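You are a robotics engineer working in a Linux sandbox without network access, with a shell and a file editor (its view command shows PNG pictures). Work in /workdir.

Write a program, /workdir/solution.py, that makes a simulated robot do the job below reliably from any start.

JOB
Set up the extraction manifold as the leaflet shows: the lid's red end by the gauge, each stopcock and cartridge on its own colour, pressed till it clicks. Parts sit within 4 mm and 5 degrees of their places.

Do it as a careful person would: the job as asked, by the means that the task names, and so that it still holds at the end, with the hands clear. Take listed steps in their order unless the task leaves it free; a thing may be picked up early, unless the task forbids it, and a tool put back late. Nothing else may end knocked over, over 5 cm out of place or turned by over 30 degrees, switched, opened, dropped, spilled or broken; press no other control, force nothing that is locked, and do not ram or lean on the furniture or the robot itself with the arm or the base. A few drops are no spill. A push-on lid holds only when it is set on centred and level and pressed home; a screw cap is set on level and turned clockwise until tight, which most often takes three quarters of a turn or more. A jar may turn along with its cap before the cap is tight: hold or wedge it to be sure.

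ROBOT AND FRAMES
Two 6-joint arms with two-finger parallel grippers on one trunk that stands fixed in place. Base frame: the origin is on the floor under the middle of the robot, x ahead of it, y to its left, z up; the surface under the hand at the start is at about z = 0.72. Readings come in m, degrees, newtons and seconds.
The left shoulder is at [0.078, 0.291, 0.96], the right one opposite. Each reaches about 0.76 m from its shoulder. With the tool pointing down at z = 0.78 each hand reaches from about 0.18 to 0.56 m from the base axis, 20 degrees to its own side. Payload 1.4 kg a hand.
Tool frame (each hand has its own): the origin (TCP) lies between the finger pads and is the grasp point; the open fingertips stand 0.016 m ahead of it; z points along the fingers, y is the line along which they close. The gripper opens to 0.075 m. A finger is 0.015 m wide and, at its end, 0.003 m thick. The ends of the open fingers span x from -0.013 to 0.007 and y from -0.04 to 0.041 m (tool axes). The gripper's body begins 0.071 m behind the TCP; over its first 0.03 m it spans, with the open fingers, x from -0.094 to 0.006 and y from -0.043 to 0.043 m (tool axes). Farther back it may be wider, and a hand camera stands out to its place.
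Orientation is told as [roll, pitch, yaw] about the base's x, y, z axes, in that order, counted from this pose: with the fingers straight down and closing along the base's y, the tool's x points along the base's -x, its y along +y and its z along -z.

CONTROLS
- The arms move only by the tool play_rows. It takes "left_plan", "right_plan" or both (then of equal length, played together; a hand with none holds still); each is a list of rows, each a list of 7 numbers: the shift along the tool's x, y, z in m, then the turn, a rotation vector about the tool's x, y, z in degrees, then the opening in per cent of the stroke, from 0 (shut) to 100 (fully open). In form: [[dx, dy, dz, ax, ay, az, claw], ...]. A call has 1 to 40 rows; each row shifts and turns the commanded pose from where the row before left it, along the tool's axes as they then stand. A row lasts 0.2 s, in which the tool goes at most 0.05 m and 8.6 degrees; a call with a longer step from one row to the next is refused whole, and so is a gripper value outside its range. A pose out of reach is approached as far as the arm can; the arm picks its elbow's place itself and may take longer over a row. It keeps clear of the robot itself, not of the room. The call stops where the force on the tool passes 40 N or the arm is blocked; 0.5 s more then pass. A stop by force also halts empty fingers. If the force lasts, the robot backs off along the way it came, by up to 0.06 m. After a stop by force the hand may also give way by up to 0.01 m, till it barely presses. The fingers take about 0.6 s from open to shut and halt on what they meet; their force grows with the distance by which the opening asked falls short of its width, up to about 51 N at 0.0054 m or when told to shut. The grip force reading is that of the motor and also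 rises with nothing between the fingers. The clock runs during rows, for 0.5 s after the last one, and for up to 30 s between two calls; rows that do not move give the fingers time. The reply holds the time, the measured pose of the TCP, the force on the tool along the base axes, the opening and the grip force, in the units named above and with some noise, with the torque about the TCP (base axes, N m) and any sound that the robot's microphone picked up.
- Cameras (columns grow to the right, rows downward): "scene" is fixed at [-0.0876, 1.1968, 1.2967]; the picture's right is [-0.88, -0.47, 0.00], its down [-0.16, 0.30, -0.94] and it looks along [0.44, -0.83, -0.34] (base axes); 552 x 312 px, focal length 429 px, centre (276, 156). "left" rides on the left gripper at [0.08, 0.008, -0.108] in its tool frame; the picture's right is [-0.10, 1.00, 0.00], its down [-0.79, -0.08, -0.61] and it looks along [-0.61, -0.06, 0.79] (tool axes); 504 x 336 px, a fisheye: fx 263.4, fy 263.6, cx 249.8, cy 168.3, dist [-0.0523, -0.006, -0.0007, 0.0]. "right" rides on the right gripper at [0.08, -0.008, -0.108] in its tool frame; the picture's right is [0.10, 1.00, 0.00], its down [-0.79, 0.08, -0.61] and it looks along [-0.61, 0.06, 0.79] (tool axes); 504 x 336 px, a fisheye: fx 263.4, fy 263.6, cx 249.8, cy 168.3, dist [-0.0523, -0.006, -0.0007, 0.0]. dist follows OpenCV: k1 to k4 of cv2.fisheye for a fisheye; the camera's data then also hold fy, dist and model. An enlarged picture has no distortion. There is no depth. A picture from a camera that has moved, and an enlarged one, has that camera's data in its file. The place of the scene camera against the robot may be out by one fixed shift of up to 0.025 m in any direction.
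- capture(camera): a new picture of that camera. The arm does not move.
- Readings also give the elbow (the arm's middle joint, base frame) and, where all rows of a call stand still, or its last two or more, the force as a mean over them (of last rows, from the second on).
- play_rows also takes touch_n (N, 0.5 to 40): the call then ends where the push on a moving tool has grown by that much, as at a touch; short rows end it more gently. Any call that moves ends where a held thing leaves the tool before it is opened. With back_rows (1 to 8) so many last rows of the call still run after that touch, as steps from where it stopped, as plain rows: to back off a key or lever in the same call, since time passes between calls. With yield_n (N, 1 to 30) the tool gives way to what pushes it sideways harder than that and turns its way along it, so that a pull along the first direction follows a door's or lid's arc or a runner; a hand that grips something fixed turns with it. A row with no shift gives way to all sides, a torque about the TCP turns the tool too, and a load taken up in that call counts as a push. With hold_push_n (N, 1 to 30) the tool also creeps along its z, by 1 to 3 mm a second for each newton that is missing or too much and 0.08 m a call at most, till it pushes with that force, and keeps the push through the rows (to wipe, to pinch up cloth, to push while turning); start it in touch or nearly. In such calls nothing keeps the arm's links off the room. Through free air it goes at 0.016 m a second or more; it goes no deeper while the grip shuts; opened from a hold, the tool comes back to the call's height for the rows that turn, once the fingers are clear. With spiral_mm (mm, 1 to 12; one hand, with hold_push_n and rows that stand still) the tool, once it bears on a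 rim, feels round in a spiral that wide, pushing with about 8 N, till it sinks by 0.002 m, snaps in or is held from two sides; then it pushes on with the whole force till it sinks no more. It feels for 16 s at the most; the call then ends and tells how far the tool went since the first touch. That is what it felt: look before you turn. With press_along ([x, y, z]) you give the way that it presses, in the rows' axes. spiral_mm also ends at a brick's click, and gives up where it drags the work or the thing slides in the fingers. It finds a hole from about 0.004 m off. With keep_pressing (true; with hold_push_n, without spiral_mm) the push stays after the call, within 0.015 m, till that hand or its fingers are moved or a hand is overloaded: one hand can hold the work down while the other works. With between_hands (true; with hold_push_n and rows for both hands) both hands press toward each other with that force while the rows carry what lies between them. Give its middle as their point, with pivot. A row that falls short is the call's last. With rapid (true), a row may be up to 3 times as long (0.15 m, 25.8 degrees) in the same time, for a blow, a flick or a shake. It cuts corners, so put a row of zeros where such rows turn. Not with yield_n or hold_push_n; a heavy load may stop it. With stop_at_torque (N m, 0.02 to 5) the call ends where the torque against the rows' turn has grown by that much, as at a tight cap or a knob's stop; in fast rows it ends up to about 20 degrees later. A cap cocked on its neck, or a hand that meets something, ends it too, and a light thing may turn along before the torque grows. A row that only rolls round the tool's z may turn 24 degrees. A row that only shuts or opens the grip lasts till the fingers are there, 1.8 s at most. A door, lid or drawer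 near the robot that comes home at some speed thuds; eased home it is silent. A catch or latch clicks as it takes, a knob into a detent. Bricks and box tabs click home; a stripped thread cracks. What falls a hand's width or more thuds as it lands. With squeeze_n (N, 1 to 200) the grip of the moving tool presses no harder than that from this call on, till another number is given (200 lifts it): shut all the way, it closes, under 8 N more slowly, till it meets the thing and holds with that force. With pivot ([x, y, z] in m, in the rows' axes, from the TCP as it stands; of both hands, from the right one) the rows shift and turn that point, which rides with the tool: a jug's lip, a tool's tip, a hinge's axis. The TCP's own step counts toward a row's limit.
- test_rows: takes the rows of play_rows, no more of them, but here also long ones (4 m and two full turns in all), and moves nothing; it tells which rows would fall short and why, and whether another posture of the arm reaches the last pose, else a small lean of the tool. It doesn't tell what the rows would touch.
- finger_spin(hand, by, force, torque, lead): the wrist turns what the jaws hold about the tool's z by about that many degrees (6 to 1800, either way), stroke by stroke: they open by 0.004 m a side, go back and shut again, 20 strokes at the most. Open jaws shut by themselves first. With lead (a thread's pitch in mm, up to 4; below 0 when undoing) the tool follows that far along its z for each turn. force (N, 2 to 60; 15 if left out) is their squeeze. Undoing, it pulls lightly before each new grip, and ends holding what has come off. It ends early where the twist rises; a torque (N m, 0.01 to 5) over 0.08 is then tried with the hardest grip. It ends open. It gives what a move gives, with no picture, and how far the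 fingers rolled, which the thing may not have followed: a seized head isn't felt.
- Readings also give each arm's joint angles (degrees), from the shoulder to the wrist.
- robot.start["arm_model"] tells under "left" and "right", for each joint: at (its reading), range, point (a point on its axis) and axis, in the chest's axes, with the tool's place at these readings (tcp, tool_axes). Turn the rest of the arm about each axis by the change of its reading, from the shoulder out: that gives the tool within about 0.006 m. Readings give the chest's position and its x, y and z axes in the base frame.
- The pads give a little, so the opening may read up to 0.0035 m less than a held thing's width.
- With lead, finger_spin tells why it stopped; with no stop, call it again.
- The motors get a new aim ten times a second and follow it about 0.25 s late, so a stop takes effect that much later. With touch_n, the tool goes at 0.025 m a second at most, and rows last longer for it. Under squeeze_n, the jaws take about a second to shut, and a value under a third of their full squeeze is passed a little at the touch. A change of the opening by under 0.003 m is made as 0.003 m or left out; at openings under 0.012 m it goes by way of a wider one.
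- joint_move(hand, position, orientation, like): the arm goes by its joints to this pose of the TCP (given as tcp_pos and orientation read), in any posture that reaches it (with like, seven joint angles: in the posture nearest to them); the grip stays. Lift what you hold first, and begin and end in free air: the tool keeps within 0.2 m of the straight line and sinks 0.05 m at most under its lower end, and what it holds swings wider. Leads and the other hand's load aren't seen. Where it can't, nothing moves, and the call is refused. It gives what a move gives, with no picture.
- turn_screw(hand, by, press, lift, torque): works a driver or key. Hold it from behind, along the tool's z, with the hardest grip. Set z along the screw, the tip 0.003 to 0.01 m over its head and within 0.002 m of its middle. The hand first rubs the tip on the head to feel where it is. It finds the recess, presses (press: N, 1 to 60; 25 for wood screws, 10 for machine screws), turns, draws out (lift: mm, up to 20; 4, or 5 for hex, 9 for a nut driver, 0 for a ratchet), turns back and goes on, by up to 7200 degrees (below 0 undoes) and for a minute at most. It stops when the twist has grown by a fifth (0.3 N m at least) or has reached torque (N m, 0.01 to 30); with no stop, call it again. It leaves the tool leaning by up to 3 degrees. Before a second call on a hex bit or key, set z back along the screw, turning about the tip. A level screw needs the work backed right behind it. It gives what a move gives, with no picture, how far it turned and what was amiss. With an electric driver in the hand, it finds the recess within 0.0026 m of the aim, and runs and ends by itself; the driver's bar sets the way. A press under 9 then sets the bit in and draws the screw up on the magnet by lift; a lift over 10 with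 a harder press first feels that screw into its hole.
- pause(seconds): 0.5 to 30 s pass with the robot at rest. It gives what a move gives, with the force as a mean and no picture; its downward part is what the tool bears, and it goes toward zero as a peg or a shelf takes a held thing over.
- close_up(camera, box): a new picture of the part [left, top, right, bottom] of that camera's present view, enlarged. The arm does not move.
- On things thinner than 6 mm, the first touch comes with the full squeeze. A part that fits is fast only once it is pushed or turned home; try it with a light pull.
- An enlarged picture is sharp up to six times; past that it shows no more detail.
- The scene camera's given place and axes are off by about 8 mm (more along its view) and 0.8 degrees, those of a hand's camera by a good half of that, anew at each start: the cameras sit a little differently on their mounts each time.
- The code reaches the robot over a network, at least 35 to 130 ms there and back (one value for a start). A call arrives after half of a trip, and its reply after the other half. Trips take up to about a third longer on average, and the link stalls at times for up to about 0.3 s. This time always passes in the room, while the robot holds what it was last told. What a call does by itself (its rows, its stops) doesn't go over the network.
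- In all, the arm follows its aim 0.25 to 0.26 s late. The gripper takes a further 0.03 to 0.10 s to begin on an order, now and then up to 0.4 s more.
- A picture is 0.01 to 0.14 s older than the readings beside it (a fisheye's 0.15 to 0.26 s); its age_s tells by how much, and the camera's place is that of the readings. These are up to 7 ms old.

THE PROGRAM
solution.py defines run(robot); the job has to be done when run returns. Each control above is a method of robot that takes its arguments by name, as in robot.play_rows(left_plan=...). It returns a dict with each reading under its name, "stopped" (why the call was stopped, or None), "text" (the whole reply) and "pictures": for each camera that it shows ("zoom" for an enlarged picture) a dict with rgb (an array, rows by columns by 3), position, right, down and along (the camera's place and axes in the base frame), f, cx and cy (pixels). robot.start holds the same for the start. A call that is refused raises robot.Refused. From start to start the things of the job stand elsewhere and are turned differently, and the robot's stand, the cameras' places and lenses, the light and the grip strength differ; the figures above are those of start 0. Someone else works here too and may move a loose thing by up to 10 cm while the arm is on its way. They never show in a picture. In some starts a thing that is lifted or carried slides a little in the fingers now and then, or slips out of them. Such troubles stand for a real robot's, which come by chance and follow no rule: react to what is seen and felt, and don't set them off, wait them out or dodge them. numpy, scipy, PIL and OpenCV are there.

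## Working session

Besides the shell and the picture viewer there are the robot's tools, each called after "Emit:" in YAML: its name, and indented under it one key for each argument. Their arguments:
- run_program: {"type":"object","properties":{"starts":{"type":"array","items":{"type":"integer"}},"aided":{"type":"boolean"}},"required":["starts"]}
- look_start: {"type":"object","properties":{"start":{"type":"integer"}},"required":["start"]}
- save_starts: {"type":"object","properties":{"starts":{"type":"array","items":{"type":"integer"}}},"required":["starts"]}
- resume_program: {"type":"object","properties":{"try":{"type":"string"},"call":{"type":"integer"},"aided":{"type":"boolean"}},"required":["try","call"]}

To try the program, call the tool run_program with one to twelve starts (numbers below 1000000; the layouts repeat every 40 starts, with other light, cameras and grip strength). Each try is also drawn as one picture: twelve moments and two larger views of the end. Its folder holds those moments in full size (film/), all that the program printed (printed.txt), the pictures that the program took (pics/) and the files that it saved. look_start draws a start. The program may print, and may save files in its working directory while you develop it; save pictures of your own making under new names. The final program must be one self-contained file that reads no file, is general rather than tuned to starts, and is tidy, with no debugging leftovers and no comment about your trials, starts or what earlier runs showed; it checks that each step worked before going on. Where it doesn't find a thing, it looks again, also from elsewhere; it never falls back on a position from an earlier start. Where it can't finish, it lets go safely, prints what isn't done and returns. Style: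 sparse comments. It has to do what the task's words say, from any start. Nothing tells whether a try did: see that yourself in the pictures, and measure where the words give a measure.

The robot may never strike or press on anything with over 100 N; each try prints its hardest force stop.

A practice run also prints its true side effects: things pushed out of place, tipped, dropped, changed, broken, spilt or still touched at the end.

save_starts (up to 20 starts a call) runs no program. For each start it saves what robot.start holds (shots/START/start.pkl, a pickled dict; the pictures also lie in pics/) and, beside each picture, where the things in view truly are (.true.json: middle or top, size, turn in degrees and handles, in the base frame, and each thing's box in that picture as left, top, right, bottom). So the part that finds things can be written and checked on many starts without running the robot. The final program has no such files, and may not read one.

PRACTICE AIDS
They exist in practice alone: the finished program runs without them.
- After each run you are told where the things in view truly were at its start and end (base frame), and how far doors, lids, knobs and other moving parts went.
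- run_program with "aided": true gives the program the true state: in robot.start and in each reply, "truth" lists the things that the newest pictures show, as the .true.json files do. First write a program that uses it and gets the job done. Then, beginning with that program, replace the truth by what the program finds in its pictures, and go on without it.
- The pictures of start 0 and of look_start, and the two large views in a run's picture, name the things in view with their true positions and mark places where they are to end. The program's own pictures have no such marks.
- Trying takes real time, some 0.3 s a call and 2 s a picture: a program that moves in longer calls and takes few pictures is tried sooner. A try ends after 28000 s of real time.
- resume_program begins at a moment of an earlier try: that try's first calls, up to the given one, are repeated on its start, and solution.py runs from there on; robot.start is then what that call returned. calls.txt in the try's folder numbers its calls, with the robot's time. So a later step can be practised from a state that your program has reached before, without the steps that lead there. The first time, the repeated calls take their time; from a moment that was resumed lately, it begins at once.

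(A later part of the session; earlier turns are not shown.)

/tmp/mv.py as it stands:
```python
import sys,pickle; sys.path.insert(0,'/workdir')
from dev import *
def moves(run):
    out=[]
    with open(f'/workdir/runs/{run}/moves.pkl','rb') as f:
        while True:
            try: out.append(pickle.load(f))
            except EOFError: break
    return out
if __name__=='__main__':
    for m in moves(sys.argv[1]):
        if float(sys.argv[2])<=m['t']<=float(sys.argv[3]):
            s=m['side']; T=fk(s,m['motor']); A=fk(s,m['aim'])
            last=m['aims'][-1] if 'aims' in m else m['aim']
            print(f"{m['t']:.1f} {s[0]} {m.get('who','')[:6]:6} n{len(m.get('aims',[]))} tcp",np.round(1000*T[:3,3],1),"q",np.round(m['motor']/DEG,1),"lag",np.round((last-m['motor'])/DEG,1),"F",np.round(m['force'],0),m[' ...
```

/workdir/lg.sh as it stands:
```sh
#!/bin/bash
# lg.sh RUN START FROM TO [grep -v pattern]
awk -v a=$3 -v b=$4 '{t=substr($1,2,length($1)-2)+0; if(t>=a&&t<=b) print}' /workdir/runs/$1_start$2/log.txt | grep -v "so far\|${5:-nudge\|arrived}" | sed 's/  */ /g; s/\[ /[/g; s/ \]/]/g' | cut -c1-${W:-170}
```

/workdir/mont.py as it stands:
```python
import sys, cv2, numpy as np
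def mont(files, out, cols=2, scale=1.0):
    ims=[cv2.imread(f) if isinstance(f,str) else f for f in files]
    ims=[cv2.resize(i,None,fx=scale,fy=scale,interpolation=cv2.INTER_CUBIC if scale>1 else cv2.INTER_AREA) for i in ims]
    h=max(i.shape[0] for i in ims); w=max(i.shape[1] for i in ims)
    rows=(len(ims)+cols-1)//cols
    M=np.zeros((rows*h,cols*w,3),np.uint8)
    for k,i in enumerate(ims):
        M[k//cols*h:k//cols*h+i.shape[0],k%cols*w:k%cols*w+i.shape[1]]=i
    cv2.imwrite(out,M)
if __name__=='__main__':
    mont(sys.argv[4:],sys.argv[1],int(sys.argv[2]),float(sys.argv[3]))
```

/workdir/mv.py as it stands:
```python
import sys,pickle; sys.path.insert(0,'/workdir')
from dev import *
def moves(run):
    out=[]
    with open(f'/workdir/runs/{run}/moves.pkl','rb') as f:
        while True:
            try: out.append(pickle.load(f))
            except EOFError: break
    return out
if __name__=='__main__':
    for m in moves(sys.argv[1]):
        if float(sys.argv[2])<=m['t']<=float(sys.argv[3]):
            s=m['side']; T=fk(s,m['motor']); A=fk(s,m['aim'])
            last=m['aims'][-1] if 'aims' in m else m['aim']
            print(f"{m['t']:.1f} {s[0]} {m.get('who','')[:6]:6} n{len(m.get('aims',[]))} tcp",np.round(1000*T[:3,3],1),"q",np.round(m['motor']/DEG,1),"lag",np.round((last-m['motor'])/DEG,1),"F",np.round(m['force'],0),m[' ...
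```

```bash
cd /workdir && R=runs/018_start5; Q=runs/018_start7; python3 mont.py v/b.png 3 1 $R/f002_spot1.jpg $R/f003_hold0.jpg $R/f004_sight0.jpg $R/f004_sight1.jpg $R/f005_sight0.jpg $R/f015_search0.jpg $Q/f004_sight0.jpg $Q/f005_sight0.jpg $Q/f005_sight1.jpg; python3 mv.py 018_start5 60 71
```

```text
60.5 l nudge  n2 tcp [600.4 506.  812. ] q [-23.3  60.7  53.6  44.7  96.4  78.8] lag [-0.3 -1.7  0.3 -1.3 -0.7 -0.6] F [ 3. -1. -1.] 0.052 
61.5 l nudge  n2 tcp [602.8 506.9 812.8] q [-23.3  60.7  53.6  44.   96.4  78.7] lag [-0.3 -1.7  0.3 -1.  -0.9 -0.5] F [ 4.  1. -2.] 0.052 
62.9 l follow n4 tcp [601.1 507.2 795.7] q [-23.4  62.   55.   41.8  96.3  78.6] lag [-0.   1.3  0.8 -1.  -0.3 -0.1] F [ 1. -0.  3.] 0.052 
63.9 l follow n2 tcp [601.4 507.4 796.3] q [-23.4  61.9  55.1  41.7  96.4  78.6] lag [-0.1  0.2  0.1 -0.3 -0.2 -0.1] F [-0. -1.  2.] 0.052 
65.1 l nudge  n2 tcp [599.1 506.3 787. ] q [-23.4  62.9  55.   41.7  96.4  78.6] lag [-0.1  0.6  0.2 -0.3 -0.2 -0.1] F [-10.  -4.   0.] 0.052 
66.1 l nudge  n2 tcp [600.6 506.9 790.3] q [-23.4  62.7  54.7  41.8  96.4  78.6] lag [-0.1 -2.6  0.5 -0.4 -0.2 -0.1] F [ 0. -1. -3.] 0.052 
68.2 l grip   n6 tcp [601.6 507.4 794.1] q [-23.4  62.3  54.7  41.8  96.4  78.6] lag [-0.1 -2.2  0.5 -0.4 -0.2 -0.1] F [3. 1. 0.] 0.0333 
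69.8 l follow n5 tcp [604.8 507.6 825.1] q [-23.3  60.4  51.4  46.2  96.4  78.6] lag [-0.1 -2.9 -1.9  0.2 -0.3  0.1] F [-0.  0. -5.] 0.0333 
```

View /workdir/v/b.png

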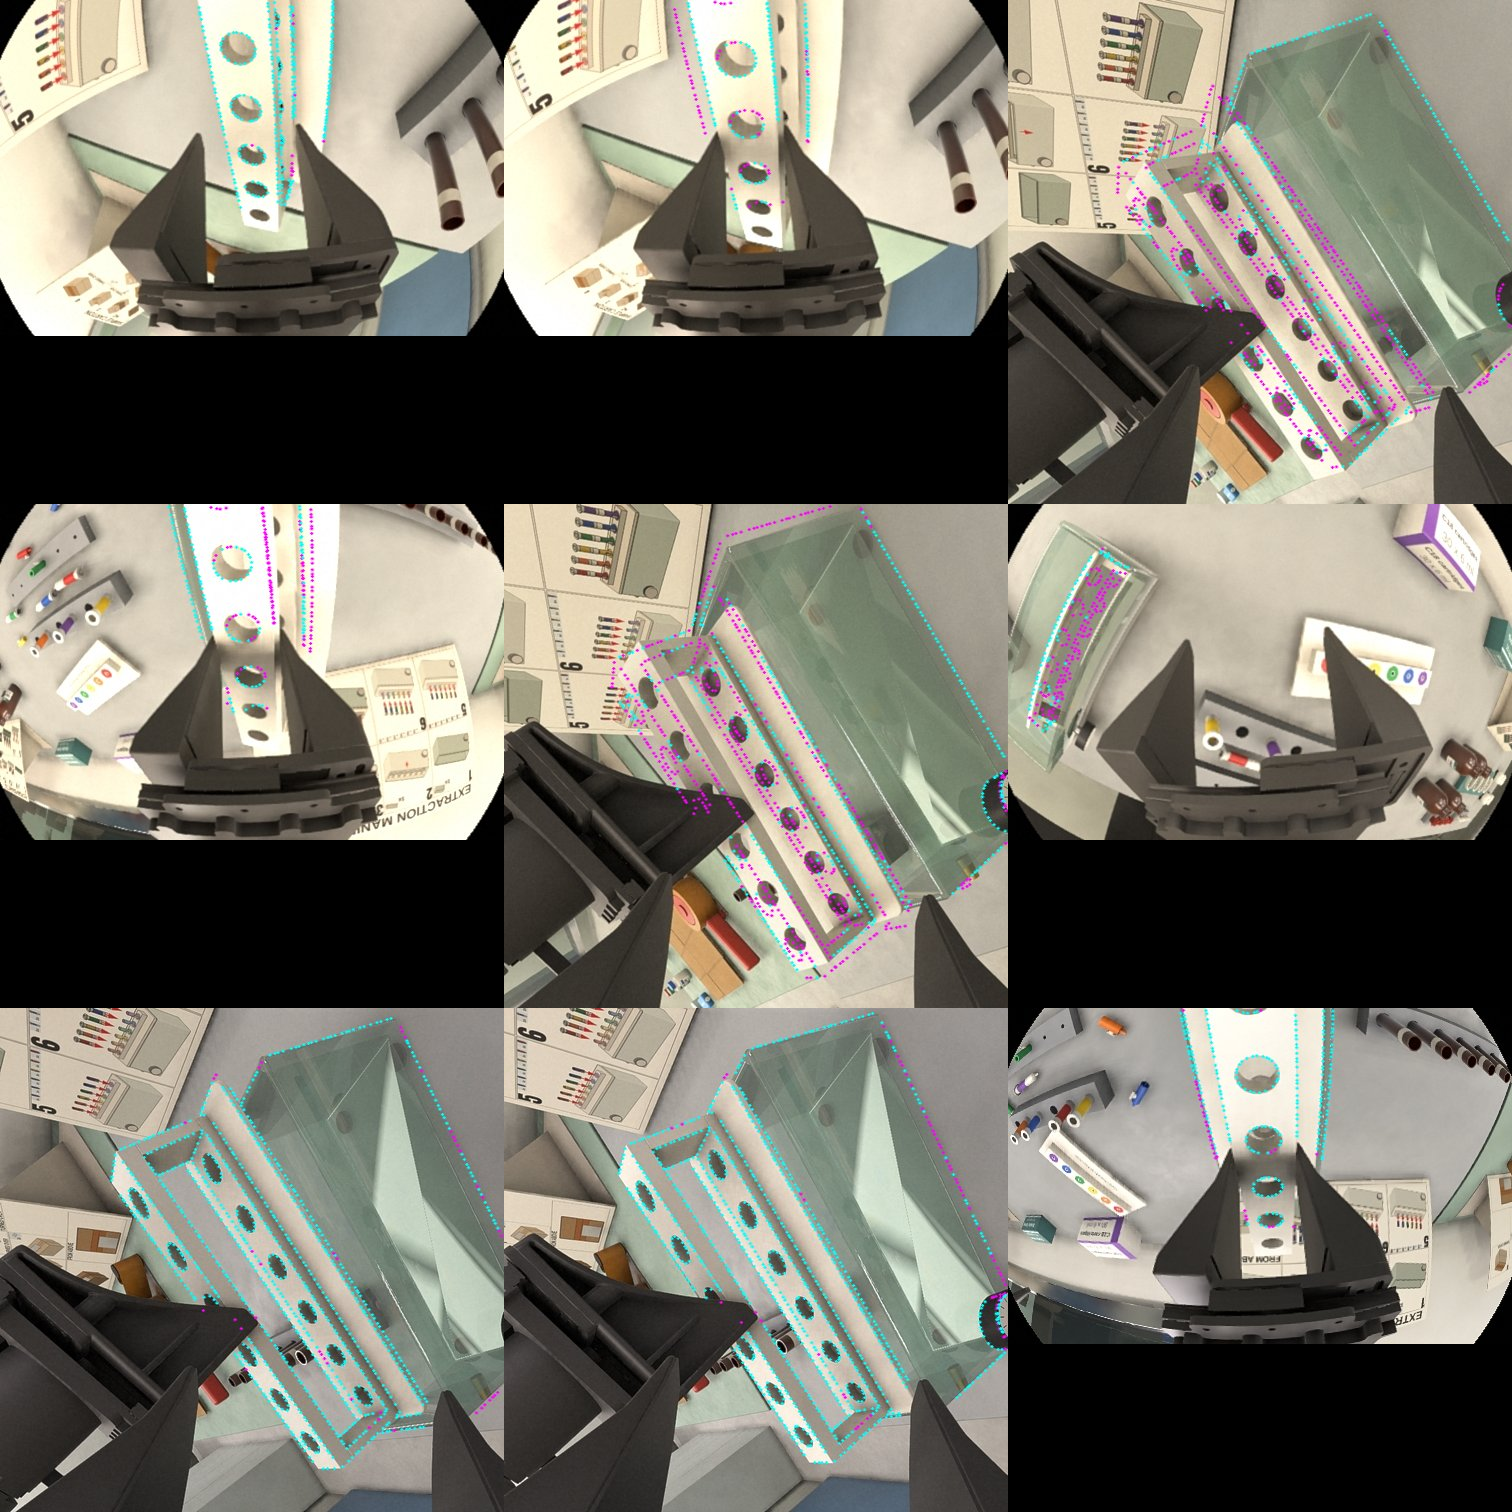

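```bash
cd /workdir && for s in 0 1 2 3 4 5 6 7 8 9 10 11; do grep -hE "leg .*w0.0(32|28)|hold (carrier|lid)|shut 0.0(2[5-9]|3[0-9])" runs/018_start$s/log.txt | sed "s/  */ /g; s/\[ /[/g; s/^/S$s /" | awk '/leg/{if(l)print l; l=$1" "$2" "$4" c"$5" t"$7" y"$9} /shut/{l=l" gap "$4" dz"$7} /hold/{l=l" "$5" "$6" "$7" "$8" "$9" "$10" "$11" "$12} END{if(l)print l}'; done
```

```text
S0 [40] left c1.133 t20 y0. gap 0.0316 dz0.14] carrier q0.78 [-0.24 -0.32 0.59] [0.05 -0.08 0.12]
S0 [350] right c5.419 t50 y-0. gap 0.0279 dz0.81] lid q0.64 [-0.45 0.88 0.75] [0.31 -0.4 0.19]
S0 [391] left c0.6694 t10 y0. gap 0.0277 dz0.65] lid q0.74 [0.13 -0.65 -0.2 ] [0.15 0.58
S1 [38] left c1.71 t20 y1.02 gap 0.0322 dz-1.61] carrier q0.76 [-3.02 -0.56 0.6 ] [-1.2 5.36
S1 [380] right c3.393 t55 y-1.01 gap 0.0296 dz-0.88] lid q0.47 [-0.18 2.18 -0.68] [0.7 2.78 -0.4
S2 [39] left c0.9006 t10 y0. gap 0.0318 dz1.05] carrier q0.74 [-0.82 -1.54 1.21] [-0.18 0.69 0.02]
S2 [309] right c2.245 t40 y-0. gap 0.028 dz-0.57] lid q0.64 [-0.95 -0.11 -0.34] [0.01 0.2 0.22]
S3 [41] left c1.316 t20 y1.02
S3 [70] left c0.6073 t-0 y0. gap 0.0317 dz0.64] carrier q0.74 [0.11 -0.16 0.39] [0.26 -0.14 0.39]
S3 [406] right c5.743 t50 y0. gap 0.0278 dz-0.04] lid q0.66 [-0.19 0.31 -0.13] [0.02 -0.01 -0.21]
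S3 [443] left c0.506 t-0 y-0. gap 0.0277 dz0.08] lid q0.83 [0.22 -0.36 0.13] [-0.09 -0.38 0.07]
S4 [39] left c1.005 t20 y0. gap 0.032 dz-0.71] carrier q0.76 [-0.94 -1.51 0.66] [0.02 0.47 -0.48]
S4 [347] right c4.7 t40 y0. gap 0.028 dz-0.67] lid q0.67 [-0.78 0.03 0.38] [0.23 0.19 -0.24]
S4 [384] left c0.3425 t-0 y-0. gap 0.028 dz-1.19] lid q0.81 [-0.03 0.55 0.65] [-0.12 0.32 0.14]
S5 [40] left c3.161 t10 y3.25 gap 0.0333 dz-5.24] carrier q0.53 [1.94 6.54 -6.47] [3.33 0.89 2.25]
S6 [41] left c4.14 t-20 y1.14 gap 0.0323 dz0.36] carrier q0.81 [-2.89 -0.88 1.16] [-0.45 6.02 -0.32]
S6 [87] left c2.583 t40 y-0. gap 0.0315 dz0.09] carrier q0.91 [-0.37 -1.93 -0.32] [-0.33 0.26 -0.88]
S6 [118] left c3.001 t40 y-0.76 gap 0.0323 dz-0.48] carrier q0.89 [3.2 0.33 -0.12] [0.07 -6.01 -0.07]
S6 [147] left c2.492 t40 y0.76 gap 0.0321 dz0.81] carrier q0.74 [-2.27 -1.44 -0.9 ] [-4.04 2.78
S6 [460] right c6.829 t40 y-1.52 gap 0.0293 dz0.3 lid q0.41 [0.47 -1.23 -3.74] [-0.01 1.8 0.25]
S6 [493] left c1.299 t40 y-0. gap 0.0277 dz-2.21] lid q0.70 [-1.2 -0.18 -2.54] [-0.76 0.1 -0.06]
S7 [39] left c0.8435 t10 y0. gap 0.0317 dz0.66] carrier q0.73 [-0.42 -0.78 0.42] [0.03 0.01 -0.49]
S7 [472] right c4.936 t40 y-0. gap 0.0277 dz-0.12] lid q0.74 [-0.34 -0.17 1.23] [-0.31 -0.09 0.57]
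S7 [507] left c0.5651 t-0 y0. gap 0.0277 dz-0.42] lid q0.79 [0.06 -1.15 1.68] [0.04 -0.53 0.41]
S9 [39] left c3.456 t40 y-0. gap 0.0316 dz0.14] carrier q0.86 [-0.12 -0.97 1.19] [-0.33 0.53 -0.2
S9 [458] right c2.28 t30 y1.8 gap 0.0293 dz0.15] lid q0.78 [-0.04 0.88 -4.71] [0.18 5.14 -0.32]
S10 [38] left c1.043 t10 y1.1 gap 0.0323 dz0.59] carrier q0.58 [-0.47 -1.78 1.22] [-0.35 1.16 -0.03]
S10 [323] left c5.528 t50 y0. gap 0.0274 dz1.91] lid q0.74 [1.01 -1.14 0.34] [-0.35 0.19 0.53]
S10 [370] left c0.6772 t-0 y-0. gap 0.0277 dz0.17] lid q0.79 [-0.07 -0.65 -0.13] [0.25 0.46 -0.01]
S11 [39] left c2.03 t20 y2.02 gap 0.0329 dz0.67] carrier q0.63 [-0.53 1.73 -2.37] [1.65 3.6 0.85]
S11 [200] left c3.638 t10 y2.19
S11 [207] left c3.706 t10 y2.19
S11 [224] left c3.589 t10 y2.19
S11 [242] left c5.328 t10 y2.19 gap 0.0322 dz7.34] carrier q0.51 [0.33 0.29 -0.03] [-0.16 -0.16 0.28]
S11 [545] right c2.438 t50 y-0. gap 0.028 dz0.3 lid q0.45 [-0.14 0.78 0.78] [0.13 0.55 0.1
```

```bash
cd /workdir && ./lg.sh 018 9 470 592 "nudge\|arrived\|travel\|watch\|anchored\|aimed" | cut -c1-120; ./lg.sh 018 0 420 477 "nudge\|arrived\|travel\|watch\|anchored\|aimed" | cut -c1-120
```

```text
[471] shut 0.0293 [0.06 -0. 0.15] 0.0385
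[473] fit51 hold lid q0.78 [-0.04 0.88 -4.71] [0.18 5.14 -0.32]
[473] seat 2.754 tank 0 0
[492] fit52 sight lid q0.65 0.66/676 0.64/325 [0.07 -0.12 0.05] [-0.09 -0.25 0.01]
[492] fit52 sight tank q0.48 0.50/162 [0.06 2.89 -4.01] [0.42 0.17 0.3]
[496] rim [0.15 -2.99 3.63]
[505] tilting -1 1 [4.8 7.85 8.96] [0.05 -0.38 0.73]
[506] tilting -1 1 [-4.5 8.21 9.44] [0.33 0.92 0.96]
[508] tilting -1 1 [-8.18 10.42 9.45] [2.57 2.06 0.64]
[510] tilting -1 1 [-6.51 10.84 8.06] [2.66 1.81 0.35]
[518] tilting -1 -1 [0.51 -5.01 7.03] [3.36 -1.55 -0.01]
[519] tilting -1 -1 [-3.19 -3.17 4.87] [4.33 -1.18 0.56]
[521] tilting -1 -1 [-2.79 -4.13 3.79] [0.03 -0.55 0.49]
[522] tilting -1 -1 [0.35 -1.97 3.4] [0.02 -0.66 0.19]
[530] tilting 1 -1 [-5.69 -4.25 5.92] [3.55 2.31 0.53]
[531] tilting 1 -1 [3.36 -3.12 3.47] [3.9 1.28 -0.2]
[533] tilting 1 -1 [3.61 -3.17 3.84] [-0.45 -0.4 -0.29]
[534] tilting 1 -1 [0.72 -0.85 3.6] [0.07 -0.18 -0.25]
[543] tilting 1 1 [-2.78 0.91 9.11] [-2.53 2.9 -0.31]
[545] tilting 1 1 [3.28 1.27 5.55] [-2.69 1.99 -0.33]
[546] tilting 1 1 [4.13 2.06 4.32] [0.38 0.57 0.07]
[548] tilting 1 1 [0.86 -0.37 2.98] [0.39 0.57 0.35]
[548] TROUBLE the lid did not go in [0.5 -0.05 0.85]
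[550] seat 3.223 tank 0 0
[551] fit53 sight lid q0.68 0.71/613 0.64/331 [-0.83 -0.18 0.23] [-1.29 3.43 0.53]
[551] fit53 sight tank q0.53 0.55/171 [-3.93 1.21 0.02] [0.3 0.67 0.82]
[551] seat 0.3504 tank 0 0
[553] fit54 sight lid q0.67 0.70/662 0.64/331 [0.02 -0.02 0.03] [0.05 0. -0.03]
[553] fit54 sight tank q0.53 0.55/171 [0.52 -0.52 0.27] [0.2 0.32 0.12]
[557] rim [0.62 -3.72 -0.1]
[566] tilting -1 1 [1.41 25.11 10.58] [0.83 -1.17 -0.09]
[567] tilting -1 1 [-6.66 23.79 9.04] [0.76 0.15 0.44]
[569] tilting -1 1 [-8.91 21.89 9.76] [5.04 2. 0.8]
[570] tilting -1 1 [-7.83 19.99 8.22] [4.74 1.79 0.77]
[579] tilting 1 -1 [-5.39 -3.71 4.78] [3.92 2.01 -0.01]
[580] tilting 1 -1 [0.73 -2.39 4.24] [4.33 1.64 -0.63]
[582] tilting 1 -1 [-0.16 -2.42 0.62] [0.01 0.09 -0.33]
[583] tilting 1 -1 [-1.49 -0.38 0.8] [-0.18 0.1 -0.12]
[585] lowered [-0.63 1.06 0.93]
[590] fit55 sight lid q0.73 0.76/558 0.68/291 [0.47 0.74 0.25] [-0.59 -1.18 -0.01]
[590] fit55 sight tank q0.57 0.58/195 [-2.56 -0.75 1.49] [0.11 0.04 -0.37]
[590] SEATED lid [-1.25 3.41 -1.2] [1.18 -0.78 0.36]
[590] CHECKPOINT lid call 397 cpu 41 wall 719
[590] == red stopcock 0 6
[590] leg right 6.758 tilt 70 [11.19 4.64 40.38] w0.013 to lid [0.5 0.04 0.85]
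[421] fit47 sight lid q0.75 0.76/613 0.74/289 [-0.02 -0. -0.03] [-0.01 0.07 -0.]
[421] fit47 sight tank q0.53 0.55/168 [0.02 -0.81 -0.08] [-0.49 0.62 0.61]
[421] seat 0.2755 tank 0 0
[423] fit48 sight lid q0.74 0.75/611 0.73/289 [-0.02 0. -0.03] [-0.01 0.04 0.]
[423] fit48 sight tank q0.54 0.56/174 [0.27 -0.16 -0.2] [-0.28 0.35 0.34]
[427] rim [0.95 1.46 3.22]
[436] tilting 1 -1 [0.96 -6.07 10.56] [3. 0.9 -0.14]
[438] tilting 1 -1 [23.64 -19.71 17.09] [0.93 -3.76 0.01]
[440] tilting 1 -1 [19.93 -18.17 9.38] [-3.66 -4.68 0.04]
[441] tilting 1 -1 [17.81 -16.26 7.73] [-3.22 -4.2 -0.16]
[452] tilting -1 -1 [9.74 -4.6 9.13] [3.46 -3.67 -0.51]
[453] tilting -1 -1 [-15.06 -5.67 7.56] [4.28 0.68 -0.71]
[455] tilting -1 -1 [-14.09 -4.24 4.27] [0.82 1.81 -0.46]
[457] tilting -1 -1 [-13.72 -2.74 4.11] [0.56 1.92 -0.4]
[466] tilting -1 1 [6.75 1.91 11.41] [-4.2 -3.04 0.62]
[467] tilting -1 1 [-4.65 0.63 8.39] [-4.82 -1.23 -0.7]
[469] tilting -1 1 [-4.78 1.2 1.14] [0.39 0.58 -1.14]
[470] tilting -1 1 [-2.92 -0.27 0.16] [0.37 0.34 -1.05]
[472] lowered [-3.25 -1.52 0.37]
[477] fit49 sight lid q0.78 0.77/595 0.81/315 [0.51 -1.24 1.34] [1.04 -0.95 -1.2]
[477] fit49 sight tank q0.52 0.53/234 [-1.01 -1.78 1.58] [0.21 -0.12 0.6]
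[477] SEATED lid [1.93 0.97 -0.19] [0.83 -0.8 -1.81]
[477] CHECKPOINT lid call 337 cpu 34 wall 590
[477] == red stopcock 0 6
[477] STUCK the red stopcock can't be reached
[477] == orange stopcock 0 6
[477] leg right 9.374 tilt -180 [11.39 -2.55 20.5] w0.041 to None [0.28 0.12 0.73]
```

```bash
cd /workdir && wc -l src/* && ls && ls runs | tail -20
```

```text
   211 src/10_base.py
   288 src/20_arm.py
   220 src/30_view.py
   147 src/35_shapes.py
    48 src/36_models.py
   238 src/40_fit.py
   171 src/50_find.py
   166 src/60_space.py
   164 src/62_grips.py
   124 src/64_routes.py
   132 src/70_bench.py
   244 src/72_eyes.py
   260 src/75_hands.py
   162 src/80_job.py
   137 src/90_dev.py
  2712 total
build.py
cache
dev.py
ed.py
exp
lay.py
lg.sh
mock.py
mont.py
mv.py
old
pics
plan.py
runs
scatter.py
shots
sm.py
solution.py
src
start0
t44.py
t45.py
t46.py
t47.py
t50.py
t51.py
t52.py
t53.py
t54.py
t55.py
t56.py
t57.py
t58.py
t59.py
t60.py
t61.py
t62.py
t63.py
t64.py
t65.py
v
014_start3
014_start4
014_start6
014_start7
014_start8
015_start0
016_start0
017_start0
018_start0
018_start1
018_start10
018_start11
018_start2
018_start3
018_start4
018_start5
018_start6
018_start7
018_start8
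018_start9
```

```bash
cd /workdir && cat src/10_base.py src/20_arm.py
```

```text
"""Sets up the extraction manifold: carrier, vials, lid, stopcocks, cartridges."""
import math
import os
from contextlib import suppress
from copy import copy
from dataclasses import dataclass, field, replace
from functools import cache, cached_property
from itertools import combinations, product

os.environ.setdefault("OPENBLAS_NUM_THREADS", "1")

import cv2
import numpy as np
from numpy.linalg import inv

cv2.setNumThreads(1)

DEG = math.pi / 180
EX, EY, EZ = np.eye(3)
TABLE = 0.72
SIDES = {"left": 1, "right": -1}


class Failed(Exception):
    """A step did not work out."""


class Stuck(Failed):
    """There is no point in trying the step again just now."""


# ---------------------------------------------------------------- geometry

def norm(v):
    return np.sqrt((np.asarray(v) ** 2).sum(-1))


def unit(v):
    return np.asarray(v) / (norm(v)[..., None] + 1e-12)


def cross(a, b):
    a, b = np.asarray(a), np.asarray(b)
    return np.stack([a[..., 1] * b[..., 2] - a[..., 2] * b[..., 1],
                     a[..., 2] * b[..., 0] - a[..., 0] * b[..., 2],
                     a[..., 0] * b[..., 1] - a[..., 1] * b[..., 0]], -1)


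def skew(v):
    return cross(np.eye(3), np.asarray(v)[..., None, :])


def wrap(angle):
    return (angle + math.pi) % (2 * math.pi) - math.pi


def turn(axis, angle):
    """Rotation about axis 0, 1 or 2; the angle may be an array."""
    i, j = (axis + 1) % 3, (axis + 2) % 3
    R = np.zeros(np.shape(angle) + (3, 3))
    R[..., axis, axis] = 1
    R[..., i, i] = R[..., j, j] = np.cos(angle)
    R[..., j, i] = np.sin(angle)
    R[..., i, j] = -R[..., j, i]
    return R


def rot(vector):
    K, angle = skew(vector), norm(vector)[..., None, None] / math.pi
    return np.eye(3) + np.sinc(angle) * K + np.sinc(angle / 2) ** 2 / 2 * K @ K


def rotvec(R):
    v = np.array([R[2, 1] - R[1, 2], R[0, 2] - R[2, 0], R[1, 0] - R[0, 1]]) / 2
    sine, cosine = norm(v), (np.trace(R) - 1) / 2
    if sine < 1e-4 and cosine < 0:
        return cv2.Rodrigues(np.ascontiguousarray(R))[0].ravel()
    return v * (math.atan2(sine, cosine) / (sine + 1e-15))


def pose(R=None, p=(0, 0, 0)):
    R, p = np.eye(3) if R is None else R, np.asarray(p, float)
    T = np.zeros(np.broadcast_shapes(R.shape[:-2], p.shape[:-1]) + (4, 4))
    T[..., :3, :3], T[..., :3, 3], T[..., 3, 3] = R, p, 1
    return T


def flat(x, y, z, yaw):
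    return pose(turn(2, yaw), (x, y, z))


def apply(T, points):
    return np.asarray(points) @ T[:3, :3].T + T[:3, 3]


def shifted(T, shift):
    return pose(T[..., :3, :3], T[..., :3, 3] + shift)


def turned(T, vector, about):
    R = rot(vector)
    return pose(R @ T[:3, :3], about + R @ (T[:3, 3] - about))


def motion(twist, about):
    """The rigid motion with this shift of a point and this turn round it."""
    R = rot(twist[..., 3:])
    return pose(R, about + twist[..., :3] - R @ about)


def twist_of(change, about):
    return np.r_[apply(change, about) - about, rotvec(change[:3, :3])]


def yaw_of(T):
    return math.atan2(T[1, 0], T[0, 0])


def spin_between(a, b):
    """How far pose b is turned from pose a about its own z."""
    return yaw_of(a[:3, :3].T @ b[:3, :3])


def heading(angle):
    return np.array([math.cos(angle), math.sin(angle), 0.0])


def frame_along(z, x_hint):
    z = unit(z)
    x = unit(x_hint - z * (z @ x_hint))
    return np.stack([x, cross(z, x), z], 1)


# -------------------------------------------------------------- kinematics

DOWN = np.diag([-1.0, 1.0, -1.0])
WRIST_TO_TCP = np.array([0.044, 0.0, 0.16626])
UPPER_ARM, FOREARM, WRIST_LINK = 0.26412, (-0.0601, 0.24503), 0.07422
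LOW = np.array([-148, -88, 2, -88, 2, -118]) * DEG
HIGH = np.array([173, 118, 175, 88, 178, 118]) * DEG
STIFFNESS = np.array([80, 80, 80, 10, 10, 10.0])
# A finger's outline in the tool's x and z, with its thickness there.
FINGER = [(0.0055, 0.016, 0.002), (-0.009, 0.016, 0.002), (0.006, -0.012, 0.0065), (-0.032, -0.012, 0.0065),
          (0.006, -0.052, 0.022), (-0.064, -0.052, 0.022)]
LINK_MASS = np.array([1.4, 1.0, 0.45, 0.4, 0.7])


def shoulder(side):
    return np.array([0.06, 0.3 * SIDES[side], 0.96])


def chain(side, q):
    """Joint origins, joint axes and tool pose; q may be a stack of postures."""
    s, q = SIDES[side], np.asarray(q)
    R1 = turn(2, -s * q[..., 0])
    R2, R3, R4 = (R1 @ turn(1, q[..., 1:k].sum(-1)) for k in (2, 3, 4))
    R6 = R4 @ turn(0, -s * (q[..., 4] - math.pi / 2)) @ turn(2, -s * q[..., 5])
    p1 = shoulder(side) + 0 * R1[..., 0]
    p2 = p1 + 0.0199 * R1[..., 0]
    p3 = p2 + UPPER_ARM * R2[..., 2]
    p4 = p3 + FOREARM[0] * R3[..., 0] + FOREARM[1] * R3[..., 2]
    p5 = p4 + WRIST_LINK * R4[..., 2]
    origins = np.stack([p1, p2, p3, p4, p5, p5], -2)
    axes = np.stack([-s * R1[..., 2], R1[..., 1], R1[..., 1], R1[..., 1],
                     -s * R4[..., 0], -s * R6[..., 2]], -2)
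    return origins, axes, pose(R6, p5 + R6 @ WRIST_TO_TCP)


def fk(side, q):
    return chain(side, q)[2]


def ik(side, T):
    """Joint angles for tool poses, and their slack (rad) to limits and singular postures."""
    s, R = SIDES[side], T[..., :3, :3]
    w = T[..., :3, 3] - R @ WRIST_TO_TCP - shoulder(side)
    azimuth = np.arctan2(w[..., 1], w[..., 0])
    L = turn(2, -azimuth) @ R
    lean = -np.arcsin(np.clip(L[..., 1, 2], -1, 1))
    pitch = np.arctan2(L[..., 0, 2], L[..., 2, 2]) % (2 * math.pi)
    M = turn(0, -lean) @ turn(1, -pitch) @ L
    r = np.hypot(w[..., 0], w[..., 1]) - 0.0199 - WRIST_LINK * np.sin(pitch)
    z = w[..., 2] - WRIST_LINK * np.cos(pitch)
    fore = math.hypot(*FOREARM)
    c = (r * r + z * z - UPPER_ARM ** 2 - fore ** 2) / (2 * UPPER_ARM * fore)
    bend = np.arccos(np.clip(c, -1, 1))
    q2 = np.arctan2(r, z) - np.arctan2(fore * np.sin(bend), UPPER_ARM + fore * np.cos(bend))
    q3 = bend + math.atan2(-FOREARM[0], FOREARM[1])
    q = np.stack([-s * azimuth, q2, q3, pitch - q2 - q3, math.pi / 2 - s * lean,
                  -s * np.arctan2(M[..., 1, 0], M[..., 0, 0])], -1)
    slack = np.minimum(np.minimum(q - LOW, HIGH - q).min(-1), 72 * DEG - abs(lean))
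    return q, np.minimum(slack, (bend - 12 * DEG) / 2 - np.maximum(c - 1, 0))


def jacobian(side, q, point=(0, 0, 0)):
    """Rows: velocity of a point given in the tool frame, then angular velocity."""
    origins, axes, T = chain(side, q)
    point = T[..., :3, 3] + T[..., :3, :3] @ point
    return np.swapaxes(np.concatenate([cross(axes, point[..., None, :] - origins), axes], -1), -1, -2)


def gravity_torque(side, q):
    origins, axes, T = chain(side, q)
    wrist, ahead = origins[..., 4, :], T[..., :3, 2]
    centres = np.stack([(origins[..., k, :] + origins[..., k + 1, :]) / 2 for k in (1, 2, 3)]
                       + [wrist + 0.02 * ahead, wrist + 0.075 * ahead + 0.005 * T[..., :3, 0]], -2)
    borne = LINK_MASS * (np.arange(1, 6) >= np.arange(6)[:, None])
    lever = borne @ centres - borne.sum(1)[:, None] * origins
    return (cross(lever, -9.81 * EZ) * axes).sum(-1)


# ------------------------------------------------------------------ the arms

SAG = np.array([0, 0.05, 0.07, 0.2, 0.3, 0]) * DEG
LASH = np.array([0.12, 0.05, 0.03, 0.07, 0.1, 0.16]) * DEG
LOADED_LASH = np.array([0, 0.04, 0.0, 0.13, 0.08, 0.07]) * DEG
DRAG = np.array([0.3, 0.3, 0.4, 0.55, 0.72, 0.52]) * DEG
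DRAG_PER_NM = np.array([0, 0.11, 0.11, 0.45, 0.3, 0]) * DEG
# How far a nudge of each joint tends to go wrong: going on, and turning back.
SCATTER = np.array([[0.06, 0.2, 0.2, 0.06, 0.06, 0.07], [0.2, 0.35, 0.35, 0.14, 0.14, 0.15]]) * DEG
NUDGES = [list(joints) for count in range(1, 6) for joints in combinations((0, 2, 3, 4, 5), count)]
STROKE = 0.075
LEAN = turned(np.eye(4), (0, -1.1 * DEG, 0), np.array([0.28, 0, TABLE]))


def read_pose(reply, side):
    roll, pitch, yaw = np.array(reply[side + "_orientation"]) * DEG
    return pose(turn(2, yaw) @ turn(1, pitch) @ turn(0, roll) @ DOWN, reply[side + "_tcp_pos"])


class Arm:
    """One soft arm. Callers deal in true poses; offsets, sag and friction are made up for here."""

    def __init__(self, robot, side):
        self.robot, self.side = robot, side
        self.offset, self.base, self.bias = np.zeros(6), LEAN, np.zeros(3)
        self.claw, self.way = 100.0, np.zeros(6)
        self.held, self.grasp, self.width, self.weight, self.clicked = None, np.eye(4), 0.0, 0.0, False
        # Lag of each joint behind its command: (drag + drag per N m * load) * way + bias.
        self.lag = np.stack([DRAG, DRAG_PER_NM, np.zeros(6)], 1)
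        self.lag_cov = np.array([np.diag([0.25 * DEG, 0.3 * k + 1e-6, 0.3 * DEG]) ** 2 for k in DRAG_PER_NM])
        self.read(robot.start)
        self.other, self.adrift = None, True
        self.aim, self.aim_pose = self.motor, read_pose(robot.start, side)
        picture = robot.start["pictures"][side]
        self.mount = inv(read_pose(robot.start, side)) @ picture_pose(picture)
        self.lens, self.cast = Lens(picture), np.ones(3, np.float32)

    # -- where it is

    def read(self, reply):
        self.reply, side = reply, self.side
        q = np.array(reply[side + "_joint angles"])[[0, 1, 3, 4, 5, 6]] * DEG
        J = jacobian(side, q)[:3]
        miss = np.array(reply[side + "_tcp_pos"]) - fk(side, q)[:3, 3]
        self.motor = q + J.T @ np.linalg.solve(J @ J.T + 0.05 * np.eye(3), miss)
        self.gap = reply[side + "_finger_gap"]
        self.clicked |= "snap" in reply["text"] or "click" in reply["text"]
        self.correct(0)

    def correct(self, shift):
        """Takes note that hereabouts the tool is off by this much."""
        self.base, self.bias = shifted(self.base, shift), self.bias + shift
        if self.held:
            self.held.pose = self.tool @ inv(self.grasp)

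    def anchor(self):
        """At the start and after a stop the command isn't known exactly, so it is set anew."""
        self.aim = self.motor + self.lead(self.motor, 0 * self.way)
        self.aim_pose = fk(self.side, self.aim)
        R = self.aim_pose[:3, :3] @ DOWN
        angles = np.arctan2((R[2, 1], -R[2, 0], R[1, 0]), (R[2, 2], norm(R[:2, 0]), R[0, 0])) / DEG
        with suppress(self.robot.Refused):
            self.read(self.robot.joint_move(hand=self.side, position=self.aim_pose[:3, 3].tolist(), orientation=angles.tolist(),
                                            like=list(self.reply[self.side + "_joint angles"])))
            self.adrift = bool(self.reply["stopped"])
        note("anchored", self.side, not self.adrift, (self.aim - self.motor) / DEG)

    def wind(self, q, way):
        """How far the links stand from the motors."""
        torque = gravity_torque(self.side, q)
        return self.offset + SAG * torque + LOADED_LASH * np.tanh(torque / 0.05) - LASH * way

    @property
    def q(self):
        return self.motor + self.wind(self.motor, self.way)

    @property
    def tool(self):
        return self.fk(self.q)

    def fk(self, q):
        return self.base @ fk(self.side, q)

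    def ik(self, T):
        return ik(self.side, inv(self.base) @ T)

    def jacobian(self, q, point):
        return np.kron(np.eye(2), self.base[:3, :3]) @ jacobian(self.side, q, point)

    # -- what it holds

    def hold(self, thing, place):
        self.held, thing.pose, self.grasp = thing, place, inv(place) @ self.tool

    @property
    def tip(self):
        """The held thing's lower end in the tool frame."""
        return inv(self.grasp)[:3, 3]

    @property
    def emptied(self):
        return self.claw == 0 and self.gap < max(self.width - 0.005, 0.0012)

    def tool_for(self, station, height):
        return shifted(station.pose, height * EZ) @ self.grasp

    def set_gap(self, gap):
        self.claw = float(np.clip(100 * gap / STROKE, 0, 100))

    def grip(self, gap, rows):
        self.set_gap(gap)
        self.send([self.aim] * rows)

    # -- friction

    def _lag_terms(self, q, way):
        load = abs(gravity_torque(self.side, q))
        return np.stack([way, way * load, np.ones_like(load)], -1)

    def lead(self, q, way):
        """How far the command must lie beyond the motors to move them this way."""
        borne = self.weight * self.jacobian(q, self.tip)[..., 2, :] / STIFFNESS if self.weight else 0
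        return (self._lag_terms(q, way) * self.lag).sum(-1) + borne

    def command(self, q, way):
        return q - self.wind(q, way) + self.lead(q, way)

    @property
    def stray(self):
        """How the present lag differs from the expected one."""
        return self.aim - self.motor - self.lead(self.motor, self.way)

    def learn(self, before):
        moved = (self.motor - before) * self.way > 0.3 * DEG
        terms, miss = self._lag_terms(self.motor, self.way), self.stray
        for j in np.flatnonzero(moved & (abs(miss) < 1.2 * DEG) & (not self.weight)):
            self.lag_cov[j][2, 2] += (0.03 * DEG) ** 2
            spread = self.lag_cov[j] @ terms[j]
            gain = spread / (terms[j] @ spread + (0.2 * DEG) ** 2)
            self.lag[j] += gain * miss[j]
            self.lag_cov[j] -= np.outer(gain, spread)

    def aims_for(self, path):
        """Commands that make the links follow these joint angles; joints that needn't move are eased."""
        path, ways = np.array(path), []
        here, way = self.q, self.way.copy()
        for k, q in enumerate(path):
            soon = path[min(k + 2, len(path) - 1)] - here
            way = np.where(abs(soon) > 0.1 * DEG, np.sign(soon), way)
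            here = np.where((q - here) * way > 0, q, here)
            ways.append(way)
        still = (abs(path - self.q) <= 0.1 * DEG).all(0)
        slack = self.motor + self.lead(self.motor, 0 * way)
        eased = slack + np.clip((self.aim - slack) / 2, -DRAG, DRAG)
        self.way = way
        return np.where(still, eased, self.command(path, np.array(ways)))

    # -- moving

    def rows(self, aims):
        """Rows of play_rows that lead through these commanded joint angles."""
        rows, ahead = [], [np.clip(aim, LOW + [0, 0, 14 * DEG, 0, 0, 0], HIGH) for aim in aims]
        while ahead:
            T = fk(self.side, ahead[0])
            step = inv(self.aim_pose) @ T
            shift, spin = step[:3, 3], rotvec(step[:3, :3]) / DEG
            if norm(shift) > 0.049 or norm(spin) > 8.5:
                ahead.insert(0, (self.aim + ahead[0]) / 2)
            else:
                rows.append([*shift.tolist(), *spin.tolist(), self.claw])
                self.aim, self.aim_pose = ahead.pop(0), T
        return rows

    def send(self, aims):
        note_aims(self, aims)
        if abs(np.diff([self.aim, *aims], axis=0)).max() > 30 * DEG:
            raise Failed("a pose is out of the arm's reach")
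        return play({self: self.rows(aims)})

    def follow(self, path, free=True):
        before = self.motor
        stopped = self.send(self.aims_for([*path, path[-1]]))
        if free and not stopped:
            self.learn(before)
        return stopped

    def joint_path(self, goal, start, pace):
        T = fk(self.side, np.linspace(start, goal, 9))
        steps = inv(T[:-1]) @ T[1:]
        need = max(norm(steps[:, :3, 3]).max() / 0.04, max(norm(rotvec(s[:3, :3])) for s in steps) / (7 * DEG))
        return list(np.linspace(start, goal, int(8 * need / pace) + 2)[1:])

    def glide(self, goal, step=0.01, free=True):
        """Moves the tool along a straight line."""
        start = self.tool
        twist = twist_of(goal @ inv(start), start[:3, 3])
        count = int(max(norm(twist[:3]) / step, norm(twist[3:]) / (4 * DEG))) + 1
        poses = motion(np.linspace(0, 1, count + 1)[1:, None] * twist, start[:3, 3]) @ start
        return self.follow(self.ik(poses)[0], free)

    def rise(self, height, step=0.008, free=False):
        return self.glide(shifted(self.tool, height * EZ), step, free)

    def swung(self, q, point, height):
        """The posture in which the shoulder alone has brought a point of the tool to this height."""
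        q = q.copy()
        for _ in range(3):
            q[1] += (height - apply(self.fk(q), point)[2]) / self.jacobian(q, point)[2, 1]
        return q

    def above(self, goal, point, height):
        return self.swung(self.ik(goal)[0], point, apply(goal, point)[2] + height)

    def dip(self, point, height):
        """Moves the shoulder alone, so that the tool keeps to a known arc however the joint sticks."""
        count = int(abs(apply(self.tool, point)[2] - height) / 0.005) + 1
        return self.follow(np.linspace(self.q, self.swung(self.q, point, height), count + 1)[1:], False)

    def settle(self, point, height):
        for _ in range(2):
            if abs(apply(self.tool, point)[2] - height) > 0.0012:
                self.nudge(self.swung(self.q, point, height) - self.q)

    def take_aim(self, goal, point, within, turn_within, tries=5):
        """Nudges as few joints as will do, till a dip would bring a point of the tool to its place in the goal.

        Returns how far the point has been moved."""
        start = apply(self.tool, point)
        scale = np.r_[within, within, 0.006, np.ones(3) * turn_within]
        for tried in range(tries + 1):
            q = self.swung(self.q, point, apply(goal, point)[2])
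            T, J = self.fk(q), self.jacobian(q, point)
            miss = twist_of(goal @ inv(T), apply(T, point)) / scale
            effect = (J - np.outer(J[:, 1] * (1, 1, 0, 1, 1, 1), J[2] / J[2, 1])) / scale[:, None]
            least, change = miss @ miss, np.zeros(6)
            if norm((miss * scale)[:3]) > 0.04 or norm((miss * scale)[3:]) > 25 * DEG:
                raise Failed("the hand is far from its aim")
            if tried == tries or norm(miss[:2]) < 1 and norm(miss[3:]) < 1.5:
                break
            for joints in NUDGES:
                step = np.zeros(6)
                step[joints] = np.linalg.lstsq(effect[:, joints], miss, rcond=None)[0]
                scatter = np.where(step * self.way > 0, *SCATTER) * (step != 0) * norm(effect.T)
                cost = norm(effect @ step - miss) ** 2 + scatter @ scatter * (0.3 if tried < 2 else 1)
                if cost < least and abs(step).max() < 12 * DEG:
                    least, change = cost, step
            if not change.any():
                break
            note_nudge(self, miss * scale, change)
            self.nudge(change)
        note("aimed", tried, 1000 * (miss * scale)[:2], (miss * scale)[3:] / DEG)
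        return norm(apply(self.tool, point) - start)

    def nudge(self, change):
        way = np.where(change == 0, self.way, np.sign(change))
        spare = np.where(way == self.way, np.clip(self.stray * way, -0.1 * DEG, 0.5 * DEG), 0) * way
        aim = np.where(change == 0, self.aim, self.command(self.q + change, way) + spare)
        self.way = way
        self.send([aim] * 2)

    def press(self, goal, push, at, rows=3):
        """Makes for a pose, with a push at a point of the tool that grows over the rows."""
        q = self.ik(goal)[0]
        self.way = np.where(abs(q - self.q) > 0.1 * DEG, np.sign(q - self.q), self.way)
        aim = self.command(q, self.way) + push @ self.jacobian(q, at)[:3] / STIFFNESS
        return self.send([*np.linspace(self.aim, aim, rows + 1)[1:], aim])


def play(plans):
    """Plays the rows of one or both arms; tells why they were stopped, if they were."""
    one, length = next(iter(plans)), max(len(rows) for rows in plans.values())
    for first in range(0, length, 40):
        count = min(40, length - first)
        reply = one.robot.play_rows(**{arm.side + "_plan": (rows[first:] + [[0] * 6 + [arm.claw]] * count)[:count]
                                       for arm, rows in plans.items()})
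        for arm in one, one.other:
            arm.read(reply)
            arm.adrift |= bool(reply["stopped"]) or f"{arm.side} hand out of reach" in reply["text"]
        note_reply(reply, plans)
        for arm in one, one.other:
            if arm.adrift and (reply["stopped"] or first + count == length):
                arm.anchor()
        for arm in plans:
            if arm.held and arm.emptied:
                raise Failed(f"the {arm.held.kind} left the fingers")
        if reply["stopped"]:
            return reply["stopped"]
    return None
```

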